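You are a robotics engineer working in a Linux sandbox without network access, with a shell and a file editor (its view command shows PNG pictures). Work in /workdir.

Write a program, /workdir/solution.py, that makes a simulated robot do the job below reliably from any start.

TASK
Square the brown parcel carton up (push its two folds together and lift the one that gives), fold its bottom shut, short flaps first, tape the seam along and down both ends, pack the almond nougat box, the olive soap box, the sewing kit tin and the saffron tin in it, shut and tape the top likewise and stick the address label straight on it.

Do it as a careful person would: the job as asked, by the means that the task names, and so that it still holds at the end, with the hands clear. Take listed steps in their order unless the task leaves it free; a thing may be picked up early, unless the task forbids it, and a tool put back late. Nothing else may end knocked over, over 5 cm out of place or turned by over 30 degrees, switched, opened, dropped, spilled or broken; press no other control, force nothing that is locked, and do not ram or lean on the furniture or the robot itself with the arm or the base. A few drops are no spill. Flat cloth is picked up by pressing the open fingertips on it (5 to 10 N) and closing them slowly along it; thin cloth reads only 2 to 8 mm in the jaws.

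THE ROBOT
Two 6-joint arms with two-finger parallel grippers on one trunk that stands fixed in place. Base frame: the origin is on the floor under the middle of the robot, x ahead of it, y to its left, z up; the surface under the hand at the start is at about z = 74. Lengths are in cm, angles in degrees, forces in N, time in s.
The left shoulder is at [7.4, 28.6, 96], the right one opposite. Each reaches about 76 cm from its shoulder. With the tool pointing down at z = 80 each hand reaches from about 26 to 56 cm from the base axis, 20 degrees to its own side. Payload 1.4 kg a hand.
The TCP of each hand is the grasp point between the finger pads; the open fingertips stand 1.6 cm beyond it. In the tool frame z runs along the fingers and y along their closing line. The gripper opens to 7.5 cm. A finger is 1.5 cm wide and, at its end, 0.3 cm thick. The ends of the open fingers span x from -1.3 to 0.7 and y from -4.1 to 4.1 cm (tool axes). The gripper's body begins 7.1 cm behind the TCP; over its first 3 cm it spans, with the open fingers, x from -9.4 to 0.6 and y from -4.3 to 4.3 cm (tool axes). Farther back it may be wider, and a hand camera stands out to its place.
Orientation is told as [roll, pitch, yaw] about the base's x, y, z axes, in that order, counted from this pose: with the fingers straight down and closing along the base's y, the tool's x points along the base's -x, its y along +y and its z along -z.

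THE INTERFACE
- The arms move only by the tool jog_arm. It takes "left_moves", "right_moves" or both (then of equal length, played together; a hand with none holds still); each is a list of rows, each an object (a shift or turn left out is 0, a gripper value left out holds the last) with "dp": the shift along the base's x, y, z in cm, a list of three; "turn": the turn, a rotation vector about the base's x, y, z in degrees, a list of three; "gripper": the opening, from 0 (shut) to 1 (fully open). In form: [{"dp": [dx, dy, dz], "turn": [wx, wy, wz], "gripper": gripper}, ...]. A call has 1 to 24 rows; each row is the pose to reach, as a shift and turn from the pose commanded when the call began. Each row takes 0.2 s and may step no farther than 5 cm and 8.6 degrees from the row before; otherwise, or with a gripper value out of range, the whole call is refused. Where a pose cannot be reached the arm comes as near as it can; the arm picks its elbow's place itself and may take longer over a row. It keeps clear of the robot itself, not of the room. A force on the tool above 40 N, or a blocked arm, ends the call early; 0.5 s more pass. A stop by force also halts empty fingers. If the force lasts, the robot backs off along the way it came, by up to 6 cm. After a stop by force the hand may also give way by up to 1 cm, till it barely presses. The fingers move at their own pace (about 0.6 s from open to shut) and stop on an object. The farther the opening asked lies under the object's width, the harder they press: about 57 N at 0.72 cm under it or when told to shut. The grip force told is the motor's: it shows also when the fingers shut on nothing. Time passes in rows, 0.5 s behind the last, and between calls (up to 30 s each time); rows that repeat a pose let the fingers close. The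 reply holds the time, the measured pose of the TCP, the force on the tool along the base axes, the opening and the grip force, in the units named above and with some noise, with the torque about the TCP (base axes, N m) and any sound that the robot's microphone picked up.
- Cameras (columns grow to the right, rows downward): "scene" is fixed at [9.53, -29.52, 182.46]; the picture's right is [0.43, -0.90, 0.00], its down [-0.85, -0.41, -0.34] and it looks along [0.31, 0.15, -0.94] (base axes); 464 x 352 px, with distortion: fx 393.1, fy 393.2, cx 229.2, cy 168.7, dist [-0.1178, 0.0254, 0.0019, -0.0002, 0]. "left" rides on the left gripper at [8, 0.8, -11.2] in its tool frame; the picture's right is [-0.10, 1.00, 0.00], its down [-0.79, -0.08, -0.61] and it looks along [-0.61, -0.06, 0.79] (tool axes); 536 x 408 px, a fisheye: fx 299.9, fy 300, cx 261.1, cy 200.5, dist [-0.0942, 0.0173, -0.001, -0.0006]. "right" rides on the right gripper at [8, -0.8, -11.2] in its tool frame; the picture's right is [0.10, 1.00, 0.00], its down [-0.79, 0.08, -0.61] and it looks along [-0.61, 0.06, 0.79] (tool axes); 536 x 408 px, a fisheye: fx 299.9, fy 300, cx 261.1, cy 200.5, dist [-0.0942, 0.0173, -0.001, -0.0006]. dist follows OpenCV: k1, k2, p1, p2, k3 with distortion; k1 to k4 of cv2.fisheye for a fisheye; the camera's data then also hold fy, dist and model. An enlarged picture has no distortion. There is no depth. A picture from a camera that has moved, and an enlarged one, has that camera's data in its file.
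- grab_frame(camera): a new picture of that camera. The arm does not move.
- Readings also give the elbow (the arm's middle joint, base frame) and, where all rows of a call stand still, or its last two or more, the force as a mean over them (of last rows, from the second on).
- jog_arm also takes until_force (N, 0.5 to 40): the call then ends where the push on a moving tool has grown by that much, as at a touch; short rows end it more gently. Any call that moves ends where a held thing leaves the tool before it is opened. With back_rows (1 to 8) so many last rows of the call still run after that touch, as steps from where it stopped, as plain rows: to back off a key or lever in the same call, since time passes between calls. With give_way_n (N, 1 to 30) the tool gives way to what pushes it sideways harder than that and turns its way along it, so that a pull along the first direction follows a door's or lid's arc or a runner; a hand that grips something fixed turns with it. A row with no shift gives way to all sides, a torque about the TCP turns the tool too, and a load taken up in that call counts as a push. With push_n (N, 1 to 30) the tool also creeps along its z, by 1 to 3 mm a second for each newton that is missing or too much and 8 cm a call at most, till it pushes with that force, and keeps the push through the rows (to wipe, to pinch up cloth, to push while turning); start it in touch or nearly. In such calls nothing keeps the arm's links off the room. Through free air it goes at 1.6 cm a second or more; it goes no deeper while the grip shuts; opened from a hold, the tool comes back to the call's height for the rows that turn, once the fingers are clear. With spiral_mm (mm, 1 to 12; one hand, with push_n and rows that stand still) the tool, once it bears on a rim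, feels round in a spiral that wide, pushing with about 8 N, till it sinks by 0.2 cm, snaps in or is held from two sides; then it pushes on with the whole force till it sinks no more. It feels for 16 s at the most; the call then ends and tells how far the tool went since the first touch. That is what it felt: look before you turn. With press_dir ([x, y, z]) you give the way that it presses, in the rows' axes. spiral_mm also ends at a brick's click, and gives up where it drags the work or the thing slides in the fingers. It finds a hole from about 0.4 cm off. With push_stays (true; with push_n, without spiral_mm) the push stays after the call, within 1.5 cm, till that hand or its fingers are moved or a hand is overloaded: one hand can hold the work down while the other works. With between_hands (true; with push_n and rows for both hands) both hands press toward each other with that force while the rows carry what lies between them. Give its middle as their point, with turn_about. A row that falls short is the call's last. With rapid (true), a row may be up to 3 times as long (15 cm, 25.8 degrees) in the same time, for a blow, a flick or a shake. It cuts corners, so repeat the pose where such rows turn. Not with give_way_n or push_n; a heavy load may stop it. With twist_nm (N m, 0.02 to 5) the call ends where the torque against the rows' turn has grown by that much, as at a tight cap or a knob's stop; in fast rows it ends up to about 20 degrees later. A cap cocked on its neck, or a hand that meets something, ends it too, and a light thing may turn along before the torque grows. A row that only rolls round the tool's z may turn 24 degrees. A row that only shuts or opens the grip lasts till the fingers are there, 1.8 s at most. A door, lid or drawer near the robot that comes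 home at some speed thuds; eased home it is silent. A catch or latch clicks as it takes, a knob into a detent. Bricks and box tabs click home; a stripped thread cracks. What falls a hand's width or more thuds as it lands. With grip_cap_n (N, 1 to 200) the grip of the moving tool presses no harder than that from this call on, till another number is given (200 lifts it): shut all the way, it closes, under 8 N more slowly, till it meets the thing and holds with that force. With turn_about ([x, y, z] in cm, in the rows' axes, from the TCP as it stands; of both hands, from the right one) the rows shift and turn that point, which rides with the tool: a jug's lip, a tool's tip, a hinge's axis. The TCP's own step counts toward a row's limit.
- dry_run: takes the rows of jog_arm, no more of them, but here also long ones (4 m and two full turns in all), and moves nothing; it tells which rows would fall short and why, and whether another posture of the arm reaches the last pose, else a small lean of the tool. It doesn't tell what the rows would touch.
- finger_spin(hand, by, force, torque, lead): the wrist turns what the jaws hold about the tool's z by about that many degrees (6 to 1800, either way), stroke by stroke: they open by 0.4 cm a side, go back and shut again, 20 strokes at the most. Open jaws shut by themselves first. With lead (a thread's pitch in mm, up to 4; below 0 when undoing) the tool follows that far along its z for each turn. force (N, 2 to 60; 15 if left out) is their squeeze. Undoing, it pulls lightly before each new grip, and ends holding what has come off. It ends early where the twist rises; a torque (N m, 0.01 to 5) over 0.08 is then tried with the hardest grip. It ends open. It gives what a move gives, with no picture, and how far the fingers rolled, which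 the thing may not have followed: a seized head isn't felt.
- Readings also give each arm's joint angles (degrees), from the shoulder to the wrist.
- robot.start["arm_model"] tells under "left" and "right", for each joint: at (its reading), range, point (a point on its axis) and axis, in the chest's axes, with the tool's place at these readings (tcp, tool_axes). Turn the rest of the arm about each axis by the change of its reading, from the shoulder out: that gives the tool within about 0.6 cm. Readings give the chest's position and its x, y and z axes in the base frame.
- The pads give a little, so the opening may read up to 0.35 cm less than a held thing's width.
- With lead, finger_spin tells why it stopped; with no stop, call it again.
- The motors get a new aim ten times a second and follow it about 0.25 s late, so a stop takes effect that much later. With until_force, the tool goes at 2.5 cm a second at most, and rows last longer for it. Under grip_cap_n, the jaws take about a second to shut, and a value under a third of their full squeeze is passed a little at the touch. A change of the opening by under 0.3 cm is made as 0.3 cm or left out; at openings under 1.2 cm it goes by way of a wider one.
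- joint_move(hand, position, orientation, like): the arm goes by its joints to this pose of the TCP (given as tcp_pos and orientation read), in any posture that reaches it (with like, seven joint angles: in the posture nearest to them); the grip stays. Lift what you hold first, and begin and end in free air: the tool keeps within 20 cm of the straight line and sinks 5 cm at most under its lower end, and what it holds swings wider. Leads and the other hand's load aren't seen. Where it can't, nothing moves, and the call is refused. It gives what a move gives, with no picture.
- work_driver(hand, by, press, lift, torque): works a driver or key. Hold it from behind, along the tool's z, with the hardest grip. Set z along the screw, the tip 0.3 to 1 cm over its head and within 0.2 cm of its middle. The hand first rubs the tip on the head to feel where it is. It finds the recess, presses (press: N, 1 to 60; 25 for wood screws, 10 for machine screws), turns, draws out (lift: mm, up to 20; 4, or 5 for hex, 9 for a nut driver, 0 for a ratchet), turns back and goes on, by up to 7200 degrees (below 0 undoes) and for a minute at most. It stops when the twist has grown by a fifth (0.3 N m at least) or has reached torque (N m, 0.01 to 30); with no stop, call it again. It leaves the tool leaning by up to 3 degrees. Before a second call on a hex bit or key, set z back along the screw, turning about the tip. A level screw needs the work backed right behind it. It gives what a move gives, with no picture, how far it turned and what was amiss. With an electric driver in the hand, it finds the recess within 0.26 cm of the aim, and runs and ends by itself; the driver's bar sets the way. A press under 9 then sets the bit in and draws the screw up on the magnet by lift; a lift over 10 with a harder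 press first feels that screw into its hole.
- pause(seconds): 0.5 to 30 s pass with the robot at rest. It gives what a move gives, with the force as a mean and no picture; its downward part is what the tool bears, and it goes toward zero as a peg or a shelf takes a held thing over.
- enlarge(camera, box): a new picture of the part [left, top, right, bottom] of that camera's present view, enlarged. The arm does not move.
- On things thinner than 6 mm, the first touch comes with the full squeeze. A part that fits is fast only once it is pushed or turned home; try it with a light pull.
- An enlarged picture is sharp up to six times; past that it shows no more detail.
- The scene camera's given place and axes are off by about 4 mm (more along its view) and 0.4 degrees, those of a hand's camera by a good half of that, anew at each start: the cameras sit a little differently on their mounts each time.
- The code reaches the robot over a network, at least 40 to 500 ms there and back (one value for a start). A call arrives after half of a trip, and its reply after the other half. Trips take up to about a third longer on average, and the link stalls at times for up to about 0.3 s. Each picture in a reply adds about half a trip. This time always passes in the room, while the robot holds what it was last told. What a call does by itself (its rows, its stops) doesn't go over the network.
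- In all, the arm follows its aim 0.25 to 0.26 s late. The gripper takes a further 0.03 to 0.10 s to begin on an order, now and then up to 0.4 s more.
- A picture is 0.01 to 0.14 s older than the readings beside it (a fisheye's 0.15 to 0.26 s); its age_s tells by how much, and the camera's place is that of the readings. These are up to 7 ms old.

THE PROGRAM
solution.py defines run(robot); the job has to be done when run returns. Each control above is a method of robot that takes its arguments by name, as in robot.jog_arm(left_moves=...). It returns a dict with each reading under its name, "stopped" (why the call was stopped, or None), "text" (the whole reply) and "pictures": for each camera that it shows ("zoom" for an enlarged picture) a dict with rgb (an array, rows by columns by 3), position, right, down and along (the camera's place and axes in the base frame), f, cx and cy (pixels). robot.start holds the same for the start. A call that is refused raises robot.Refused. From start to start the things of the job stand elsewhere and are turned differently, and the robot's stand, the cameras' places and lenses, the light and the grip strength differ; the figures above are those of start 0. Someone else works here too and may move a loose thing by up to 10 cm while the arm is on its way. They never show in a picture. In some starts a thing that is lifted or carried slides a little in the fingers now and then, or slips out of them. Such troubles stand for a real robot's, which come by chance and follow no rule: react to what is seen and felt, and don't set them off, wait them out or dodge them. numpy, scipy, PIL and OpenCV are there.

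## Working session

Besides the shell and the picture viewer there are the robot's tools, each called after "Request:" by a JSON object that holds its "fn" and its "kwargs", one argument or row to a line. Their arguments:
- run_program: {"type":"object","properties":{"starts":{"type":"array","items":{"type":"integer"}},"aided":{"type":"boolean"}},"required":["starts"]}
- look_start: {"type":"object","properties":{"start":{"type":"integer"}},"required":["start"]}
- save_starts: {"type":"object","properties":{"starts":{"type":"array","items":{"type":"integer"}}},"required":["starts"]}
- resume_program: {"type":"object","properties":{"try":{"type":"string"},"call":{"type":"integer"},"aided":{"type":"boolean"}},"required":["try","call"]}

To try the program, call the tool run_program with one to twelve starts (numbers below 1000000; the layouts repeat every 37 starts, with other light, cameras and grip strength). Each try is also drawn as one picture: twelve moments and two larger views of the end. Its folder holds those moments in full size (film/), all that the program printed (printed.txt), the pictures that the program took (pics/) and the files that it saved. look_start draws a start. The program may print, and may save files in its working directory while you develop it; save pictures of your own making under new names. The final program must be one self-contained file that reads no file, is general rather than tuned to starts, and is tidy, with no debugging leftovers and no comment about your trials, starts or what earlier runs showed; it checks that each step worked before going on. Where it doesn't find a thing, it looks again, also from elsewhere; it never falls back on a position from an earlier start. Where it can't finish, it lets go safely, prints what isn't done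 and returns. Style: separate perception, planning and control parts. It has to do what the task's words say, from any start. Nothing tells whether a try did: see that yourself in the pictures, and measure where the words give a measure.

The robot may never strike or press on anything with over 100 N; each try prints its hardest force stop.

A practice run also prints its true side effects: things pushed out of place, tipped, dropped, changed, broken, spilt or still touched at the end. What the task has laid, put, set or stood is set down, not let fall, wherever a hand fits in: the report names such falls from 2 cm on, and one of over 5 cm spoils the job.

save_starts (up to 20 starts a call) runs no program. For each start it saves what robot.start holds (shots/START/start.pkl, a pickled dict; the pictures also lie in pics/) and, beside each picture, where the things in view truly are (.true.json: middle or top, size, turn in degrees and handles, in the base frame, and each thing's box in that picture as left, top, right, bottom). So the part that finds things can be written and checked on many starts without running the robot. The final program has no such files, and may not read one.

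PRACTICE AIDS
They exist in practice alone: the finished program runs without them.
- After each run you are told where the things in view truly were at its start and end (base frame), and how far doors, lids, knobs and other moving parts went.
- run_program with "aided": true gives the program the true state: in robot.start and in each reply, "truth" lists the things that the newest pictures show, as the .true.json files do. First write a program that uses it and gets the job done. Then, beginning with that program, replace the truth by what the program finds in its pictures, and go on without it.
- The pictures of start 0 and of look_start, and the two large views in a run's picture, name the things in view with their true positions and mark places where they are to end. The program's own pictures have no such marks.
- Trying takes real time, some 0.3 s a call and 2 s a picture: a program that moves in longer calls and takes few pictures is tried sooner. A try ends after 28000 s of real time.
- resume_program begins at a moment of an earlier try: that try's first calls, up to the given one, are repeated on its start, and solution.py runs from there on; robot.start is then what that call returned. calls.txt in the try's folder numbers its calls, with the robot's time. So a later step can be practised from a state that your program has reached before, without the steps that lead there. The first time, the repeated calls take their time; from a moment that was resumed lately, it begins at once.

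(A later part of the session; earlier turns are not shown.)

```bash
cd /workdir; cat prog/c_see.py
```

```text
# ======================================================================================
# Perception
# ======================================================================================

class Camera:
    """A picture with its camera model."""

    def __init__(self, data):
        self.rgb = np.asarray(data["rgb"], np.uint8)
        self.T = pose(data["position"], Rotation.from_matrix(
            np.column_stack([data["right"], data["down"], data["along"]])).as_matrix())
        self.f = vec(data["f"], data.get("fy", data["f"]))
        self.c = vec(data["cx"], data["cy"])
        self.dist = np.array(data.get("dist", [0.0] * 5), float)
        self.fisheye = data.get("model") == "fisheye"
        self.hidden, self.grey = np.zeros(self.rgb.shape[:2], np.uint8), np.zeros(2)

    def project(self, points):
        p = apply(inv(self.T), points)
        k = self.dist
        if self.fisheye:
            r = np.maximum(np.hypot(p[..., 0], p[..., 1]), 1e-9)
            t = np.minimum(np.arctan2(r, p[..., 2]), 1.6)
            t2 = t * t
            xy = p[..., :2] * (t * (1 + t2 * (k[0] + t2 * (k[1] + t2 * (k[2] + t2 * k[3])))) / r)[..., None]
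        else:
            z = np.maximum(p[..., 2], 1e-3)
            x, y = p[..., 0] / z, p[..., 1] / z
            r2 = np.minimum(x * x + y * y, 1.5)
            s = 1 + r2 * (k[0] + r2 * (k[1] + r2 * k[4]))
            xy = np.stack([x * s + 2 * k[2] * x * y + k[3] * (r2 + 2 * x * x),
                           y * s + k[2] * (r2 + 2 * y * y) + 2 * k[3] * x * y], -1)
        return xy * self.f + self.c

    def rays(self, pixels):
        pixels = np.asarray(pixels, float)
        xy = (pixels - self.c) / self.f
        k = self.dist
        if self.fisheye:
            r = np.maximum(np.linalg.norm(xy, axis=-1), 1e-9)
            t = r.copy()
            for _ in range(12):
                t2 = t * t
                t = np.minimum(r / (1 + t2 * (k[0] + t2 * (k[1] + t2 * (k[2] + t2 * k[3])))), 1.6)
            d = np.concatenate([xy * (np.sin(t) / r)[..., None], np.cos(t)[..., None]], -1)
        else:
            K = np.eye(3)
            xy = cv2.undistortPoints(xy.reshape(-1, 1, 2), K, k).reshape(xy.shape)
            d = np.concatenate([xy, np.ones_like(xy[..., :1])], -1)
            d /= np.linalg.norm(d, axis=-1, keepdims=True)
        return d @ self.T[:3, :3].T

    def on_plane(self, pixels, z):
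        d = self.rays(pixels)
        return self.T[:3, 3] + d * ((z - self.T[2, 3]) / np.minimum(d[..., 2], -1e-3))[..., None]

    def hide(self, limbs):
        """Mark the part of the picture that these limbs, each a set of balls, cover."""
        for balls in limbs:
            points = (balls[:, None, :3] + (balls[:, 3, None, None] + 0.4) * AROUND).reshape(-1, 3)
            local = apply(inv(self.T), points)
            ahead = points[local[:, 2] > 0.2 * np.linalg.norm(local, axis=1)]
            if len(ahead) > 2:
                cv2.fillConvexPoly(self.hidden, cv2.convexHull(np.round(self.project(ahead)).astype(np.int32)), 1)


AROUND = np.array([unit(way) for way in itertools.product((-1, 0, 1), repeat=3) if any(way)])


def tint(rgb):
    """Log ratios of red and of blue to green: the same in light and shade."""
    logs = np.log(np.asarray(rgb, np.float32) + 4)
    return logs[..., ::2] - logs[..., 1:2]


# Tints, counted from that of grey
PALETTE = dict(table=[(-0.18, -0.10)], grey=[(0, 0)], card=[(0.20, -0.30)], orange=[(0.38, -0.70)],
               red=[(0.72, -0.07), (0.4, 0.0)], yellow=[(0.10, -0.85), (0.02, -0.42)], green=[(-0.44, -0.48)],
               blue=[(-0.42, 0.42), (-0.22, 0.24)])


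def grey_of(camera):
    """The tint that grey has in this camera, from the commonest greenish tint where the table is."""
    height, width = camera.rgb.shape[:2]
    pixels = np.stack(np.meshgrid(np.arange(0, width, 2), np.arange(0, height, 2)), -1)
    x, y, _ = np.moveaxis(camera.on_plane(pixels, TABLE), -1, 0)
    rgb = cv2.blur(camera.rgb, (3, 3))[::2, ::2]
    tints = tint(rgb)[(rgb[..., 1] > 35) & (x > 22) & (x < 70) & (y > -70) & (y < 50)]
    counts, *edges = np.histogram2d(*tints[tints.sum(axis=1) < -0.16].T, bins=60, range=[(-0.9, 0.3), (-0.8, 0.4)])
    peak = np.unravel_index(np.argmax(ndimage.gaussian_filter(counts, 1.5)), counts.shape)
    return vec(edges[0][peak[0]], edges[1][peak[1]]) + 0.01 - PALETTE["table"][0]


class Plan:
    """A picture redrawn as a map of a plane, and read as colours and edges. Hidden parts count for nothing.

    The map reaches so far to each side of the frame's origin; its rows run along x, its columns along y."""

    def __init__(self, camera, frame, half, cell):
        self.into, self.cell, self.low = inv(frame), cell, -np.broadcast_to(half, 2)
        self.eye = camera.T[:3, 3]
        grid = np.meshgrid(*(np.arange(low, -low, cell) for low in self.low), [0], indexing="ij")
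        self.points = apply(frame, np.concatenate(grid, -1))
        uv = camera.project(self.points).astype(np.float32)
        pixels = np.linalg.norm(np.diff(camera.project(apply(frame, cell * np.array([EX, 0 * EX, EY]))), axis=0), axis=1).min()
        source = cv2.GaussianBlur(camera.rgb.astype(np.float32), (0, 0), np.clip(0.4 * pixels, 0.6, 3))
        rgb = cv2.remap(source, uv, None, cv2.INTER_LINEAR, borderMode=cv2.BORDER_REPLICATE)
        self.seen = cv2.remap(1 - camera.hidden, uv, None, cv2.INTER_NEAREST) > 0
        self.light = rgb.mean(axis=-1)
        self.tints = tints = tint(rgb) - camera.grey
        self.sure = (self.seen * np.clip((self.light - 8) / 18, 0, 1)).astype(np.float32)
        nearness = np.float32([-40 * np.min([((tints - shade) ** 2).sum(axis=-1) for shade in shades], axis=0)
                               for shades in PALETTE.values()])
        shares = np.exp(nearness - nearness.max(axis=0))
        self.colours = dict(zip(PALETTE, shares / shares.sum(axis=0)))
        layers = np.dstack([np.log(self.light + 12), tints * self.sure[..., None]])
        self.edges = [((np.tanh(np.linalg.norm(np.diff(layers, axis=axis), axis=-1) / 0.07) - 0.35) * seen).astype(np.float32)
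                      for axis, seen in enumerate((self.seen[1:], self.seen[:, 1:]))]

    def evidence(self, **worth):
        """For each cell, how well it suits a thing to which colours are worth so much; others are worth -1."""
        return self.sure * sum(worth.get(name, -1.0) * share for name, share in self.colours.items())

    def cells(self, points):
        eye = apply(self.into, self.eye)
        rays = apply(self.into, points) - eye
        return (eye[:2] + rays[..., :2] / np.maximum(-rays[..., 2:] / eye[2], 0.05) - self.low) / self.cell

    def draw(self, parts, layers=0):
        """A map of the numbers, from 1 on, of these convex parts. Within a layer, nearer and higher ones lie on top."""
        drawn, middles = np.zeros(self.light.shape, np.uint8), parts.mean(axis=1)
        corners = np.round(16 * self.cells(parts)[..., ::-1]).astype(np.int32)
        for k in np.argsort(100 * layers + (self.into[2, 2] > 0.999) * middles[:, 2] - np.linalg.norm(middles - self.eye, axis=1)):
            cv2.fillConvexPoly(drawn, cv2.convexHull(corners[k]), int(k) + 1, shift=4)
        return drawn

    def score(self, parts, evidence, sharpness, layers=0):
        """The evidence (square cm) that these parts cover, and so much more for each cm of edge that they meet."""
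        drawn = self.draw(parts, layers)
        area = sum(cv2.sumElems(cv2.copyTo(each, (drawn == k + 1 if len(evidence) > 1 else drawn > 0).view(np.uint8)))[0]
                   for k, each in enumerate(evidence)) * self.cell ** 2
        borders = (drawn[1:] != drawn[:-1], drawn[:, 1:] != drawn[:, :-1]) if sharpness else ()
        return area + sharpness * self.cell * sum(float(edges[border].sum()) for edges, border in zip(self.edges, borders))

    def best_shift(self, parts, evidence, cost):
        """The shift of these parts that best sets evidence off from its surroundings, at this cost a cm, and its score."""
        inside, rim = (self.draw(parts) > 0).astype(np.uint8), max(2, round(1.2 / self.cell))
        around = cv2.dilate(inside, np.ones((3, 3)), iterations=rim)
        left, top, width, height = cv2.boundingRect(around)
        if not width:
            return np.zeros(2), -np.inf
        stamp = (1.6 * inside - 0.6 * around)[top:top + height, left:left + width] * self.cell ** 2
        scores = cv2.filter2D(evidence - 0.5 * ~self.seen + 0.5, -1, stamp, anchor=(width // 2, height // 2),
                              borderType=cv2.BORDER_CONSTANT)
        shifts = (self.points - self.points[top + height // 2, left + width // 2])[..., :2]
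        scores = scores - cost * np.linalg.norm(shifts, axis=-1)
        best = np.unravel_index(np.argmax(scores), scores.shape)
        return shifts[best], scores[best]

    def match(self, parts, evidence):
        """How much of these parts is in sight, and how well that much stands out (1: fully)."""
        inside = (self.draw(parts) > 0).astype(np.uint8)
        rim = cv2.dilate(inside, np.ones((3, 3)), iterations=round(1.2 / self.cell)) - inside
        inner, outer = (np.vdot(evidence, mask) / max(np.vdot(self.sure, mask), 1) for mask in (inside, rim))
        return np.vdot(self.sure, inside) / max(inside.sum(), 1), (inner - outer) / 2


def climb(score, values, steps, rounds):
    """The values near these that score best. The steps, tried singly and in pairs, are halved in each round."""
    values, best = vec(*values), score(vec(*values))
    single = [move for move in np.diag(vec(*steps)) if move.any()]
    pairs = [a + sign * b for a, b in itertools.combinations(single[:4], 2) for sign in (1, -1)]
    for scale in 0.5 ** np.arange(rounds):
        for sweep in range(8):
            before = best
            for move, sign in itertools.product(single + pairs, (scale, -scale)):
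                while (trial := score(values + sign * move)) > best:
                    values, best = values + sign * move, trial
            if best == before:
                break
    return values


def home_in(score, spreads, rounds=16, count=90):
    """The values that score best, found by drawing ever closer swarms of them, at first this widely around zero."""
    dice, middle, root = np.random.default_rng(0), np.zeros(len(spreads)), np.diag(spreads)
    for _ in range(rounds):
        swarm = middle + dice.standard_normal((count, len(middle))) @ root.T
        best = swarm[np.argsort([-score(values) for values in swarm])[:count // 6]]
        root = np.linalg.cholesky(0.35 * root @ root.T + 0.65 * (best - middle).T @ (best - middle) / len(best))
        middle = best.mean(axis=0)
    return middle


def locate(plan, shape, values, turns, evidence, cost):
    """The values (x, y, yaw, ...) anywhere on a level map at which a shape stands out best."""
    found = []
    for turn in turns:
        turned = values + np.eye(len(values))[2] * turn
        shift, score = plan.best_shift(shape(turned), evidence, cost)
        turned[:2] += shift
        found.append((score - cost * abs(turn) / 8, turned))
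    return max(found, key=lambda each: each[0])[1]


def plan_around(camera, parts, z, cell, spare=3.0):
    """A level map at height z that just holds these parts."""
    points = camera.T[:3, 3] + (rays := parts.reshape(-1, 3) - camera.T[:3, 3]) * (z - camera.T[2, 3]) / np.minimum(rays[:, 2:], -1)
    low, high = points[:, :2].min(axis=0), points[:, :2].max(axis=0)
    return Plan(camera, pose((*(low + high) / 2, z)), np.minimum((high - low) / 2 + spare, 45), cell)


# --------------------------------------------------------------------------------------
# Things on the table
# --------------------------------------------------------------------------------------

CORNERS = np.array([(-1.0, -1), (-1, 1), (1, 1), (1, -1)])


def rectangle(width, length, z=0.0):
    return np.column_stack([CORNERS * (width / 2, length / 2), np.full(4, z)])


def box_faces(width, length, height):
    top, bottom = rectangle(width, length, height / 2), rectangle(width, length, -height / 2)
    return np.array([top] + [(top[k - 1], top[k], bottom[k], bottom[k - 1]) for k in range(4)])


def prism(outline, low, high):
    return np.resize([(x, y, z) for x, y, *_ in outline for z in (low, high)], (48, 3))


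def disc(middle, radius):
    return [middle + radius * heading(angle) for angle in range(0, 360, 15)]


GUN_PARTS = np.array([prism(HANDLE + rectangle(12.8, HANDLE_WIDTH), -1.5, 1.5), prism(disc(ROLL, 5.4), -2.4, 2.4)])
CARD_COLOURS = dict(card=1.0, orange=0.0, yellow=0.7, grey=-0.6)

# A thing's parts, the height of its middle, what the colours are worth to it, its farthest turn and its least contrast
Look = collections.namedtuple("Look", "parts height colours turn contrast")
LOOKS = {"flat": Look(rectangle(WALL + 2 * FLAP, FLAT, 0.6)[None], 0.0, CARD_COLOURS, 48, 0.5),
         "gun": Look(GUN_PARTS, GUN_HEIGHT / 2, dict(red=1.5, orange=1.0, yellow=0.0, card=-0.5), 48, 0.55),
         "handle": Look(GUN_PARTS[:1], GUN_HEIGHT / 2, dict(red=1.0), 48, 0.5),
         "label": Look(rectangle(*LABEL)[None], FEEDER_HEIGHT, dict(grey=1.0, blue=0.0), 48, 0.15),
         "stuck": Look(rectangle(*LABEL)[None], 2 * TOP, dict(grey=1.0, blue=0.5), 180, 0.45),
         **{name: Look(box_faces(*GOODS[name]), GOODS[name][2] / 2, {"grey": 0.1, "card": -0.5, "orange": -0.5, colour: 1.5}, 180, 0.3)
            for name, colour in ((NOUGAT, "yellow"), (SOAP, "green"), (SEWING, "blue"), (SAFFRON, "red"))}}


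def thing_evidence(plan, name):
    """The label is white on a dark feeder, and the goods are printed in bright colours."""
    evidence = plan.evidence(**LOOKS[name].colours)
    if name not in (*GOODS, "label"):
        return evidence
    bare = plan.seen & (plan.colours["table"] > 0.7)
    bright = np.log((plan.light + 1) / (np.percentile(plan.light[bare], 35) if bare.sum() > 30 else 80))
    if name == "label":
        return plan.seen * np.minimum(evidence + 1 - plan.sure, np.clip(4 * bright, -1, 1)).astype(np.float32)
    return (evidence * np.where(evidence > 0, np.clip(2.5 * bright + 1.6, 0, 1), 1)).astype(np.float32)


def seek_thing(camera, name, near, reach, cost=0.0):
    """The likeliest pose of a thing within this reach (along x, along y) of a pose."""
    parts, height, _, turned, _ = LOOKS[name]
    plan = Plan(camera, pose((*near[:2, 3], TABLE + max(height, 0.6))), vec(*reach) + np.abs(parts).max(), 0.6 if name == "flat" else 0.3)
    yaw = yaw_of(near[:3, 0])
    turns = [turn for turn in range(-90, 91, 6) if abs(wrap(yaw + turn)) <= turned]
    x, y, yaw = locate(plan, lambda v: apply(level(*v[:2], TABLE + height, v[2]), parts), vec(*near[:2, 3], yaw), turns,
                       thing_evidence(plan, name), cost)
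    return level(x, y, TABLE + height, yaw)


def fit_thing(camera, name, near, focus=None):
    """The exact pose of a thing that lies near this one, the share of it in sight, and how well that stands out.

    With a focus, a point of the thing, only the part around that point counts."""
    parts, pivot = apply(near, LOOKS[name].parts), near[:3, 3] if focus is None else apply(near, focus)
    top, cell = parts[..., 2].max(), 0.16 if name in ("flat", "gun") else 0.08
    plan = plan_around(camera, parts, top, cell) if focus is None else Plan(camera, pose((*pivot[:2], top)), 6, 0.08)
    evidence = thing_evidence(plan, name)

    def motion(values):
        return shifted(turn_about(pivot, EZ, values[2]), (*values[:2], 0))

    moved = motion(climb(lambda values: plan.score(apply(motion(values), parts), [evidence], 0.25), (0, 0, 0), (0.6, 0.6, 3), 4))
    return moved @ near, *plan.match(apply(moved, parts), evidence)


def lightness(camera, name, T):
    """How light a good's top is against the table around it."""
    width, length, height = GOODS[name]
    plan = Plan(camera, T @ pose((0, 0, height / 2)), (width / 2 + 3, length / 2 + 3), 0.2)
    top = plan.seen & (plan.draw(apply(T, [rectangle(width - 1, length - 1, height / 2)])) > 0)
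    bare = plan.seen & (plan.colours["table"] > 0.7)
    return np.median(plan.light[top]) / (np.median(plan.light[bare]) + 1) if top.any() and bare.any() else 1.0


def spot_thing(camera, name, near, reach, cost=0.0):
    """The pose of a thing, if the camera shows it well within this reach of a pose. It is turned no farther than need be."""
    T, share, contrast = fit_thing(camera, name, seek_thing(camera, name, near, reach, cost))
    if share < 0.45 or contrast < LOOKS[name].contrast or (name == SEWING and lightness(camera, name, T) < 0.72):
        return None
    return T @ level(0, 0, 0, 180 * (name in GOODS and T[:3, 0] @ near[:3, 0] < 0))


def find_clutter(camera, known):
    """Blocks for the small things that stand among the goods, other than these known parts."""
    plans = [Plan(camera, pose((46, -48, TABLE + z)), (28, 22), 0.3) for z in (0.3, 3.4)]
    taken = np.all([plan.seen & (plan.colours["table"] < 0.4) & ~ndimage.binary_dilation(plan.draw(known) > 0, iterations=2)
                    for plan in plans], axis=0)
    numbers, count = ndimage.label(ndimage.binary_opening(taken, np.ones((3, 3))))
    outlines = [cv2.minAreaRect(plans[0].points[numbers == k + 1][:, :2].astype(np.float32)) for k in range(count)]
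    return [block(level(*middle, TABLE + 2.8, yaw), (*size, 5.6)) for middle, size, yaw in outlines if 4 < np.prod(size) < 90]


def steepest(plan, axis, width):
    """The point along an axis of a map beyond which it is most greener than before, over this width."""
    greenness = np.clip(plan.tints @ unit(PALETTE["table"][0]), 0, 0.2)
    counts = plan.sure * (plan.colours["table"] + plan.colours["grey"])
    window = np.ones(round(width / plan.cell))
    means = (np.convolve((greenness * counts).sum(axis=1 - axis), window, "valid") + 0.1 * len(window)) \
        / (np.convolve(counts.sum(axis=1 - axis), window, "valid") + len(window))
    return np.moveaxis(plan.points, axis, 0)[np.argmax(means[len(window):] - means[:-len(window)]) + len(window), 0]


def find_bounds(camera, beside):
    """The table's near edge (x), and the foot (x) and left end (y) of the leaflet that stands right of this y."""
    plan = Plan(camera, pose((29, -30, TABLE)), (13, 60), 0.3)
    bare = plan.evidence(table=1.0, card=0.0, red=0.0, orange=0.0).sum(axis=1) + 2
    near = plan.points[np.argmin(np.cumsum(bare)), 0, 0]
    foot = steepest(Plan(camera, level(near + 43, beside - 26, TABLE, 180), (14, 10), 0.3), 0, 3)[0]
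    board = pose((foot, beside - 7, TABLE), rot(EY, LEAFLET_LEAN - 90)) @ pose((3.5, 0, 0))
    return near, foot, steepest(Plan(camera, board, (2.5, 24), 0.3), 1, 5)[1]


# --------------------------------------------------------------------------------------
# The carton
# --------------------------------------------------------------------------------------

def carton_faces(values, tilt, lower):
    """Walls and flaps for the values (x, y, yaw, the tube's skew, the angles of the four upper flaps)."""
    faces = []
    for (out, across), angle in zip(SIDES.values(), values[4:]):
        crease = out * across / 2 + np.outer((-1, 1), (-out[1], out[0], 0)) * (LONG + SHORT - across) / 2
        top, bottom = (crease + end * (WALL / 2 + CARD * abs(out[0])) * EZ for end in (1, -1))
        tip, foot = top + FLAP * (EZ * cosd(angle) - out * sind(angle)), bottom - FLAP * (EZ * cosd(lower) + out * sind(lower))
        faces += [(*top, *tip), (*top, *bottom), (*bottom, *foot)] if lower else [(*top, *tip), (*top, *foot)]
    shear = np.array([(cosd(values[3]), -sind(values[3]), 0), (0, 1, 0), (0, 0, 1)])
    return apply(Carton((*values[:3], tilt), 0, lower).T, np.array(faces) @ shear)


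def find_carton(camera, carton, loose=()):
    """The carton as this camera shows it, the share of it in sight, and how well that stands out.

    The loose flaps may stand at any angle, the others near the angles that they are thought to have."""
    tilt, z = carton.place[3], carton.T[2, 3]
    expected = vec(*carton.place[:3], 0, *carton.upper.values())
    costs = vec(0, 0, 0, 0.4, *(0.02 if side in loose else 0.3 for side in SIDES))

    def shape(values):
        return carton_faces(values, tilt, carton.lower)

    def scoring(plan, sharpness):
        evidence = [plan.evidence(**CARD_COLOURS)]
        return lambda values: plan.score(shape(values), evidence, sharpness) - costs @ np.abs(values - expected)

    plan = Plan(camera, pose(carton.T[:3, 3]), 45, 0.8)
    values = locate(plan, shape, expected, range(-84, 85, 7), plan.evidence(**CARD_COLOURS), 3.0)
    skewing = 0.0 if carton.lower else 2.0
    values = climb(scoring(plan, 0), values, (1, 1, 3, 2 * skewing, 0, 0, 0, 0), 2)
    plan = plan_around(camera, shape(values), z, 0.2, 5)
    score = scoring(plan, 0.7)
    values = climb(score, values, (0.5, 0.5, 1.5, skewing, 6, 6, 6, 6), 2)
    for k in (4 + list(SIDES).index(side) for side in loose):
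        values = max((np.r_[values[:k], angle, values[k + 1:]] for angle in (values[k], *range(-8, 111, 4))), key=score)
    values = climb(score, values, (0.4, 0.4, 1.2, skewing, 4, 4, 4, 4), 3)
    found = Carton((*values[:3], tilt), dict(zip(SIDES, np.round(values[4:]).astype(int))), carton.lower, values[3])
    return found, *plan.match(shape(values), plan.evidence(**CARD_COLOURS))


def tape_on(camera, frame, length, pieces):
    """For each piece in sight along a frame's x axis, by how much a band as wide as tape is more orange than both its flanks."""
    plan, found = Plan(camera, frame, (length / 2, 7), 0.2), []
    orange = plan.tints @ unit(np.subtract(*PALETTE["orange"], *PALETTE["card"]))
    for rows, seen in zip(np.array_split(orange, pieces), np.array_split(plan.seen, pieces)):
        across = rows.mean(axis=0)
        if seen[:, 12:-12].all():
            found.append(max(across[k + 9:k + 29].mean() - max(across[k:k + 5].mean(), across[k + 33:k + 38].mean())
                             for k in range(len(across) - 37)))
    return vec(*found)


# --------------------------------------------------------------------------------------
# Things in the hand
# --------------------------------------------------------------------------------------

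RED_PART, TAPE_PART = dict(red=1.5, orange=-0.5), dict(orange=1.5, yellow=0.5, card=-0.4, red=-0.5)
STEEL_PART = dict(table=0.0, grey=0.0, card=0.0, blue=0.0, green=0.0, orange=-0.5)
HELD_GUN = np.array([*GUN_PARTS, prism([(8.5, 3.3), (13.0, -5.7)], -2.4, 2.4), prism(disc(ROLLER, ROLLER_RADIUS), -2.4, 2.4),
                     prism(disc(ROLL, 3.7), 2.4, 2.5), prism(disc(ROLL, 3.7), -2.5, -2.4),
                     prism([(-3.7, -3.2), (-3.7, 2.2), (6.3, 2.2), (14.8, -4.4), (13.8, -5.6)], -2.9, -2.6)])
HELD_COLOURS = (RED_PART, TAPE_PART, TAPE_PART, dict(TAPE_PART, grey=-0.3), RED_PART, RED_PART, STEEL_PART)


def find_gun(camera, tool, grip, spreads, height=None):
    """How the gun lies in the tool, the share of it in sight, and how well that stands out.

    The grip may be off by these spreads (shifts and turns in the tool's axes); the roller's height may be known."""
    gun = tool @ inv(grip)
    middle, half, cell = (tool[:3, 3], (12, 5), 0.08) if camera.fisheye else (gun[:3, 3], (22, 16), 0.18)
    toward = camera.T[:3, 3] - middle
    plan = Plan(camera, pose(middle, tool_axes(toward, np.cross(toward, gun[:3, 0]))), half, cell)
    evidence = [plan.evidence(**colours) for colours in HELD_COLOURS]
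    side = apply(inv(gun), camera.T[:3, 3])[2]
    layers = vec(0, 0, 0, 0, *np.where((side > 2.5, side < -2.5, side < -2.9), (1, 1, 2), -1))

    def moved(values):
        return tool @ pose(values[:3], from_rotvec(values[3:])) @ inv(grip)

    def score(values):
        off = 0.0 if height is None else (apply(moved(values), ROLLER)[2] - height) / 0.3
        return plan.score(apply(moved(values), HELD_GUN), evidence, 0.3, layers) - 2.8 * cell * (np.sum((values / spreads) ** 2) + off ** 2)

    gun = moved(home_in(score, 1.5 * spreads))
    return inv(gun) @ tool, *plan.match(apply(gun, GUN_PARTS), plan.evidence(red=1.0, orange=1.0, card=-0.5))


def find_held_label(camera, near):
    """The shift and turn of a drooping label from the level pose that its pinched end was thought to have.

    Also the share of it in sight, and how well that stands out."""
    plan = Plan(camera, pose(near[:3, 3] - 2 * EZ), 14, 0.12)
    evidence, pinch = plan.evidence(grey=1.0, blue=0.5), apply(near, (1.5 - LABEL[0] / 2, 0, 0))

    def shape(values):
        droop = turn_about(pinch, near[:3, 1], 32 + values[3])
        return apply(shifted(turn_about(pinch, EZ, values[2]), (*values[:2], 0)) @ droop @ near, LOOKS["label"].parts)

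    spreads = vec(1.5, 1.5, 6, 12)
    values = home_in(lambda values: plan.score(shape(values), [evidence], 0.3) - 0.5 * np.sum((values / spreads) ** 2), spreads, 12)
    return shifted(turn_about(pinch, EZ, values[2]), (*values[:2], 0)), *plan.match(shape(values), evidence)
```

Request:
{"fn": "run_program", "kwargs": {
  "starts": [41,44,35,54],
  "aided": true
}}

```text
start 41: the program ran to its end; ended at 655 s after 237 calls; force stops 0; side effects: parcel gun is still touched; picture: runs/134_start41/film.png
truly, at the start (base frame, cm): brown parcel carton middle [34.4, -6.9, 74.2], turned -106.0 degrees; almond nougat box middle [46.7, -52.8, 75.3], turned 112.0 degrees; brown parcel carton inside top [30.1, -5.7, 82.8], turned -106.0 degrees; olive soap box middle [35.0, -48.8, 75.7], turned 1.0 degrees; sewing kit tin middle [24.9, -42.7, 75.2], turned 164.0 degrees; saffron tin middle [53.7, -35.8, 75.2], turned -25.0 degrees; address label middle [50.4, 31.7, 81.5], turned -70.0 degrees; brown parcel carton right wall middle [28.8, -26.6, 74.5], turned to 2.0 degrees (shut 90.0, open 0.0); brown parcel carton back top flap middle [38.8, -25.8, 75.2], turned to 0.0 degrees (shut 90.0, open 0.0); brown parcel carton back wall middle [29.8, -23.2, 75.2], turned to 178.0 degrees (shut 90.0, open 0.0); brown parcel carton right bottom flap middle [20.1, -24.2, 74.5], turned to -0.0 degrees (shut 90.0, open 0.0); label feeder middle [52.8, 32.6, 77.7], turned -70.0 degrees; brown parcel carton back bottom flap middle [20.7, -20.7, 75.2], turned to 0.0 degrees (shut 90.0, open 0.0); red tape gun middle [40.0, 14.9, 76.9], turned -2.0 degrees; softener insert middle [32.5, -63.6, 75.9], turned -87.0 degrees; liquid detergent gate middle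 [45.0, -64.0, 76.8], turned -85.0 degrees
truly, at the end (base frame, cm): brown parcel carton middle [39.8, 5.4, 87.6], turned -146.0 degrees; almond nougat box middle [46.7, -52.8, 75.3], turned 112.0 degrees; olive soap box middle [35.0, -48.8, 75.7], turned 1.0 degrees; sewing kit tin middle [24.8, -42.9, 75.2], turned 163.0 degrees; saffron tin middle [53.7, -35.9, 75.2], turned -25.0 degrees; address label middle [50.4, 31.7, 81.5], turned -70.0 degrees; red tape gun middle [25.5, -16.0, 106.8], turned 46.0 degrees; softener insert middle [32.5, -63.6, 75.9], turned -87.0 degrees; brown parcel carton right wall middle [34.2, -8.7, 87.6], turned to 87.7 degrees (shut 90.0, open 0.0); brown parcel carton right bottom flap middle [37.8, -6.5, 91.8], turned to 97.4 degrees (shut 90.0, open 0.0); liquid detergent gate middle [45.0, -64.0, 76.8], turned -85.0 degrees; brown parcel carton back bottom flap middle [47.3, -6.9, 95.9], turned to 42.6 degrees (shut 90.0, open 0.0); brown parcel carton front bottom flap middle [41.7, 2.5, 95.3], turned to 53.5 degrees (shut 90.0, open 0.0); brown parcel carton right top flap middle [34.3, -8.7, 78.7], turned to 1.2 degrees (shut 90.0, open 0.0); brown parcel carton back wall middle [48.9, -9.4, 87.6], turned to 92.3 degrees (shut 90.0, open 0.0); drawer front panel middle [28.3, -80.0, 77.6], turned -90.0 degrees
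truly, parts that move: brown parcel carton right wall turns from 90 (shut) to 0 (open) degrees: 2 at the start, 2 to 135 on the way, 87.7 at the end; brown parcel carton back top flap turns from 90 (shut) to 0 (open) degrees: 0 at the start, -1.9 to 7.8 on the way, -1.2 at the end; brown parcel carton back wall turns from 90 (shut) to 0 (open) degrees: 178 at the start, 45 to 178 on the way, 92.3 at the end; brown parcel carton right bottom flap turns from 90 (shut) to 0 (open) degrees: -0 at the start, -3.7 to 161.4 on the way, 97.4 at the end; brown parcel carton back bottom flap turns from 90 (shut) to 0 (open) degrees: 0 at the start, -6.5 to 90.5 on the way, 42.6 at the end; brown parcel carton left bottom flap turns from 90 (shut) to 0 (open) degrees: 0 at the start, 0 to 155.2 on the way, 93.8 at the end; brown parcel carton right top flap turns from 90 (shut) to 0 (open) degrees: -0 at the start, -0 to 2 on the way, 1.2 at the end; brown parcel carton front bottom flap turns from 90 (shut) to 0 (open) degrees: 0 at the start, -0.9 to 90.4 on the way, 53.5 at the end
Taping broke off: the tape gun has left the seam
Taping broke off: the tape gun has left the seam
FAILED tape the bottom Failure('an arm cannot get to where it is needed')

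start 44: the program ran to its end; ended at 1438 s after 448 calls; force stops 0; side effects: none; picture: runs/134_start44/film.png
truly, at the start (base frame, cm): brown parcel carton middle [46.0, 4.5, 74.2], turned -90.0 degrees; almond nougat box middle [60.4, -43.7, 75.3], turned -1.0 degrees; brown parcel carton inside top [41.5, 4.5, 82.8], turned -90.0 degrees; olive soap box middle [39.0, -31.2, 75.7], turned -88.0 degrees; sewing kit tin middle [51.2, -30.5, 75.2], turned -71.0 degrees; saffron tin middle [36.4, -46.7, 75.2], turned -98.0 degrees; address label middle [50.5, 42.5, 81.5], turned -90.0 degrees; softener insert middle [42.5, -53.6, 75.9], turned -87.0 degrees; label feeder middle [53.1, 42.5, 77.7], turned -90.0 degrees; drawer front panel middle [38.3, -70.0, 77.6], turned -90.0 degrees; red tape gun middle [49.4, 26.5, 76.9], turned 0.0 degrees; liquid detergent gate middle [55.0, -54.0, 76.8], turned -85.0 degrees; brown parcel carton left bottom flap middle [37.0, 8.0, 74.9], turned to 0.0 degrees (shut 90.0, open 0.0); brown parcel carton right bottom flap middle [37.0, -16.0, 74.5], turned to -0.0 degrees (shut 90.0, open 0.0); soap drawer body middle [54.6, -70.0, 76.4], turned -90.0 degrees; brown parcel carton left wall middle [46.0, 8.0, 74.9], turned to 2.0 degrees (shut 90.0, open 0.0)
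truly, at the end (base frame, cm): brown parcel carton middle [52.4, 3.1, 79.3], turned -94.0 degrees; address label middle [39.1, 4.1, 84.5], turned 176.0 degrees; brown parcel carton left top flap middle [44.4, 11.3, 83.9], turned to 89.9 degrees (shut 90.0, open 0.0); brown parcel carton left wall middle [44.5, 15.6, 79.3], turned to 88.0 degrees (shut 90.0, open 0.0); brown parcel carton back top flap middle [39.4, 3.4, 84.3], turned to 90.2 degrees (shut 90.0, open 0.0); label feeder middle [45.9, 40.2, 77.7], turned -79.0 degrees; brown parcel carton back wall middle [35.1, 3.7, 79.2], turned to 92.0 degrees (shut 90.0, open 0.0); softener insert middle [42.5, -53.6, 75.9], turned -87.0 degrees; drawer front panel middle [38.3, -70.0, 77.6], turned -90.0 degrees; brown parcel carton front top flap middle [48.1, 3.4, 84.3], turned to 90.2 degrees (shut 90.0, open 0.0); brown parcel carton left bottom flap middle [44.4, 11.3, 74.6], turned to 89.7 degrees (shut 90.0, open 0.0); red tape gun middle [51.9, 26.7, 76.9], turned 0.0 degrees
truly, parts that move: brown parcel carton left bottom flap turns from 90 (shut) to 0 (open) degrees: 0 at the start, 0 to 149.4 on the way, 89.7 at the end; brown parcel carton right bottom flap turns from 90 (shut) to 0 (open) degrees: -0 at the start, -1.2 to 168.6 on the way, 89.7 at the end; brown parcel carton left wall turns from 90 (shut) to 0 (open) degrees: 2 at the start, 2 to 135 on the way, 88 at the end; brown parcel carton front bottom flap turns from 90 (shut) to 0 (open) degrees: 0 at the start, -3.3 to 90.3 on the way, 89.9 at the end; brown parcel carton back bottom flap turns from 90 (shut) to 0 (open) degrees: 0 at the start, -4.3 to 90.6 on the way, 89.9 at the end; brown parcel carton back wall turns from 90 (shut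) to 0 (open) degrees: 178 at the start, 45 to 178 on the way, 92 at the end; brown parcel carton left top flap turns from 90 (shut) to 0 (open) degrees: 0 at the start, -0.8 to 112 on the way, 89.9 at the end; brown parcel carton back top flap turns from 90 (shut) to 0 (open) degrees: 0 at the start, -0.5 to 90.3 on the way, 90.2 at the end
Taping broke off: the roller does not get onto the carton

start 35: the program ran to its end; ended at 1118 s after 358 calls; force stops 0; side effects: none; picture: runs/134_start35/film.png
truly, at the start (base frame, cm): almond nougat box middle [50.2, -32.8, 75.3], turned 110.0 degrees; brown parcel carton inside top [46.3, 13.0, 82.8], turned -109.0 degrees; olive soap box middle [43.1, -21.3, 75.7], turned -95.0 degrees; sewing kit tin middle [64.2, -18.8, 75.2], turned 83.0 degrees; saffron tin middle [62.1, -27.8, 75.2], turned -161.0 degrees; address label middle [52.8, 54.4, 81.5], turned -85.0 degrees; drawer front panel middle [43.3, -60.0, 77.6], turned -90.0 degrees; softener insert middle [47.5, -43.6, 75.9], turned -87.0 degrees; brown parcel carton front bottom flap middle [41.6, 14.5, 74.2], turned to 0.0 degrees (shut 90.0, open 0.0); brown parcel carton left bottom flap middle [43.1, 17.7, 74.9], turned to 0.0 degrees (shut 90.0, open 0.0); brown parcel carton back bottom flap middle [36.1, -1.5, 75.2], turned to 0.0 degrees (shut 90.0, open 0.0); brown parcel carton right bottom flap middle [35.3, -5.0, 74.5], turned to -0.0 degrees (shut 90.0, open 0.0); brown parcel carton left wall middle [51.6, 14.8, 74.9], turned to 2.0 degrees (shut 90.0, open 0.0); brown parcel carton back wall middle [45.0, -4.6, 75.2], turned to 178.0 degrees (shut 90.0, open 0.0); liquid detergent gate middle [60.0, -44.0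, 76.8], turned -85.0 degrees; bleach insert middle [46.5, -75.9, 75.9], turned -94.0 degrees
truly, at the end (base frame, cm): brown parcel carton middle [50.1, -3.4, 79.2], turned -140.0 degrees; brown parcel carton inside top [44.4, 3.2, 74.8], turned -140.0 degrees; address label middle [52.8, 54.4, 81.5], turned -85.0 degrees; brown parcel carton left top flap middle [50.3, 8.1, 83.9], turned to 89.7 degrees (shut 90.0, open 0.0); brown parcel carton left wall middle [53.5, 11.0, 79.2], turned to 88.0 degrees (shut 90.0, open 0.0); brown parcel carton back top flap middle [41.2, 6.2, 84.3], turned to 89.9 degrees (shut 90.0, open 0.0); brown parcel carton back wall middle [38.4, 9.5, 79.2], turned to 92.0 degrees (shut 90.0, open 0.0); brown parcel carton front top flap middle [47.3, -0.1, 84.3], turned to 89.4 degrees (shut 90.0, open 0.0); red tape gun middle [67.3, 37.1, 78.9], turned -85.0 degrees; brown parcel carton right top flap middle [38.1, -2.0, 83.3], turned to 98.5 degrees (shut 90.0, open 0.0); brown parcel carton right wall middle [34.9, -4.8, 79.2], turned to 88.0 degrees (shut 90.0, open 0.0); label feeder middle [55.4, 54.6, 77.7], turned -85.0 degrees; carton leaflet middle [84.9, 1.1, 87.3], turned -96.0 degrees; drawer front panel middle [43.3, -60.0, 77.6], turned -90.0 degrees; softener insert middle [47.5, -43.6, 75.9], turned -87.0 degrees
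truly, parts that move: brown parcel carton front bottom flap turns from 90 (shut) to 0 (open) degrees: 0 at the start, -2.6 to 90.3 on the way, 90 at the end; brown parcel carton left bottom flap turns from 90 (shut) to 0 (open) degrees: 0 at the start, 0 to 148.5 on the way, 89.7 at the end; brown parcel carton back bottom flap turns from 90 (shut) to 0 (open) degrees: 0 at the start, -4.1 to 90.5 on the way, 90 at the end; brown parcel carton right bottom flap turns from 90 (shut) to 0 (open) degrees: -0 at the start, -1.3 to 166.4 on the way, 89.7 at the end; brown parcel carton left wall turns from 90 (shut) to 0 (open) degrees: 2 at the start, 2 to 135 on the way, 88 at the end; brown parcel carton back wall turns from 90 (shut) to 0 (open) degrees: 178 at the start, 45 to 178 on the way, 92 at the end; brown parcel carton right wall turns from 90 (shut) to 0 (open) degrees: 2 at the start, 2 to 135 on the way, 88 at the end; brown parcel carton right top flap turns from 90 (shut) to 0 (open) degrees: -0 at the start, -0.6 to 162 on the way, 98.5 at the end
Taping broke off: the tape gun has left the seam
FAILED tape the top Failure('the gun is nowhere to be seen')

start 54: the program ran to its end; ended at 775 s after 262 calls; force stops 3, the hardest at 40 N; side effects: none; picture: runs/134_start54/film.png
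truly, at the start (base frame, cm): almond nougat box middle [45.5, -45.2, 75.3], turned -98.0 degrees; brown parcel carton inside top [43.3, -5.7, 82.8], turned -79.0 degrees; olive soap box middle [61.1, -38.1, 75.7], turned -139.0 degrees; sewing kit tin middle [69.4, -49.5, 75.2], turned 84.0 degrees; saffron tin middle [69.7, -25.8, 75.2], turned -154.0 degrees; address label middle [61.8, 37.8, 81.5], turned -107.0 degrees; brown parcel carton left bottom flap middle [38.2, -3.1, 74.9], turned to 0.0 degrees (shut 90.0, open 0.0); brown parcel carton front bottom flap middle [38.5, -6.6, 74.2], turned to 0.0 degrees (shut 90.0, open 0.0); brown parcel carton left wall middle [47.0, -1.4, 74.9], turned to 2.0 degrees (shut 90.0, open 0.0); softener insert middle [52.5, -58.6, 75.9], turned -87.0 degrees; drawer front panel middle [48.3, -75.0, 77.6], turned -90.0 degrees; brown parcel carton left top flap middle [55.9, 0.3, 74.9], turned to 0.0 degrees (shut 90.0, open 0.0); brown parcel carton back bottom flap middle [41.7, -23.3, 75.2], turned to 0.0 degrees (shut 90.0, open 0.0); brown parcel carton front top flap middle [56.9, -3.1, 74.2], turned to 0.0 degrees (shut 90.0, open 0.0); brown parcel carton right bottom flap middle [42.7, -26.6, 74.5], turned to -0.0 degrees (shut 90.0, open 0.0); brown parcel carton back wall middle [50.9, -21.5, 75.2], turned to 178.0 degrees (shut 90.0, open 0.0)
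truly, at the end (base frame, cm): brown parcel carton middle [52.8, -11.8, 79.2], turned -141.0 degrees; almond nougat box middle [47.0, -2.1, 76.0], turned -56.0 degrees; brown parcel carton inside top [47.3, -5.1, 74.8], turned -141.0 degrees; olive soap box middle [49.2, -8.8, 76.3], turned -59.0 degrees; sewing kit tin middle [69.4, -49.5, 75.2], turned 84.0 degrees; saffron tin middle [69.7, -25.8, 75.2], turned -154.0 degrees; address label middle [61.8, 37.8, 81.5], turned -107.0 degrees; liquid detergent gate middle [65.0, -59.0, 76.8], turned -85.0 degrees; softener insert middle [52.5, -58.6, 75.9], turned -87.0 degrees; soap drawer body middle [64.6, -75.0, 76.4], turned -90.0 degrees; drawer front panel middle [48.3, -75.0, 77.6], turned -90.0 degrees; brown parcel carton back top flap middle [42.0, 1.7, 88.6], turned to 0.4 degrees (shut 90.0, open 0.0); soap drawer leaflet middle [91.4, -74.0, 87.3], turned -90.0 degrees; brown parcel carton front top flap middle [52.9, -11.9, 88.6], turned to -1.2 degrees (shut 90.0, open 0.0); brown parcel carton front bottom flap middle [50.1, -8.5, 74.2], turned to 90.2 degrees (shut 90.0, open 0.0); brown parcel carton back wall middle [42.0, 1.7, 79.2], turned to 89.3 degrees (shut 90.0, open 0.0)
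truly, parts that move: brown parcel carton left bottom flap turns from 90 (shut) to 0 (open) degrees: 0 at the start, 0 to 160.1 on the way, 89.9 at the end; brown parcel carton front bottom flap turns from 90 (shut) to 0 (open) degrees: 0 at the start, -1.9 to 90.5 on the way, 90.2 at the end; brown parcel carton left wall turns from 90 (shut) to 0 (open) degrees: 2 at the start, 2 to 135 on the way, 90.7 at the end; brown parcel carton left top flap turns from 90 (shut) to 0 (open) degrees: 0 at the start, -0.1 to 0 on the way, -0.1 at the end; brown parcel carton back bottom flap turns from 90 (shut) to 0 (open) degrees: 0 at the start, -3.1 to 90.6 on the way, 90.2 at the end; brown parcel carton front top flap turns from 90 (shut) to 0 (open) degrees: 0 at the start, -6.9 to 1.2 on the way, -1.2 at the end; brown parcel carton right bottom flap turns from 90 (shut) to 0 (open) degrees: -0 at the start, -1.7 to 164.1 on the way, 89.9 at the end; brown parcel carton back wall turns from 90 (shut) to 0 (open) degrees: 178 at the start, 45 to 178 on the way, 89.3 at the end
FAILED pack the sewing kit tin Failure('an arm cannot get to where it is needed')
```

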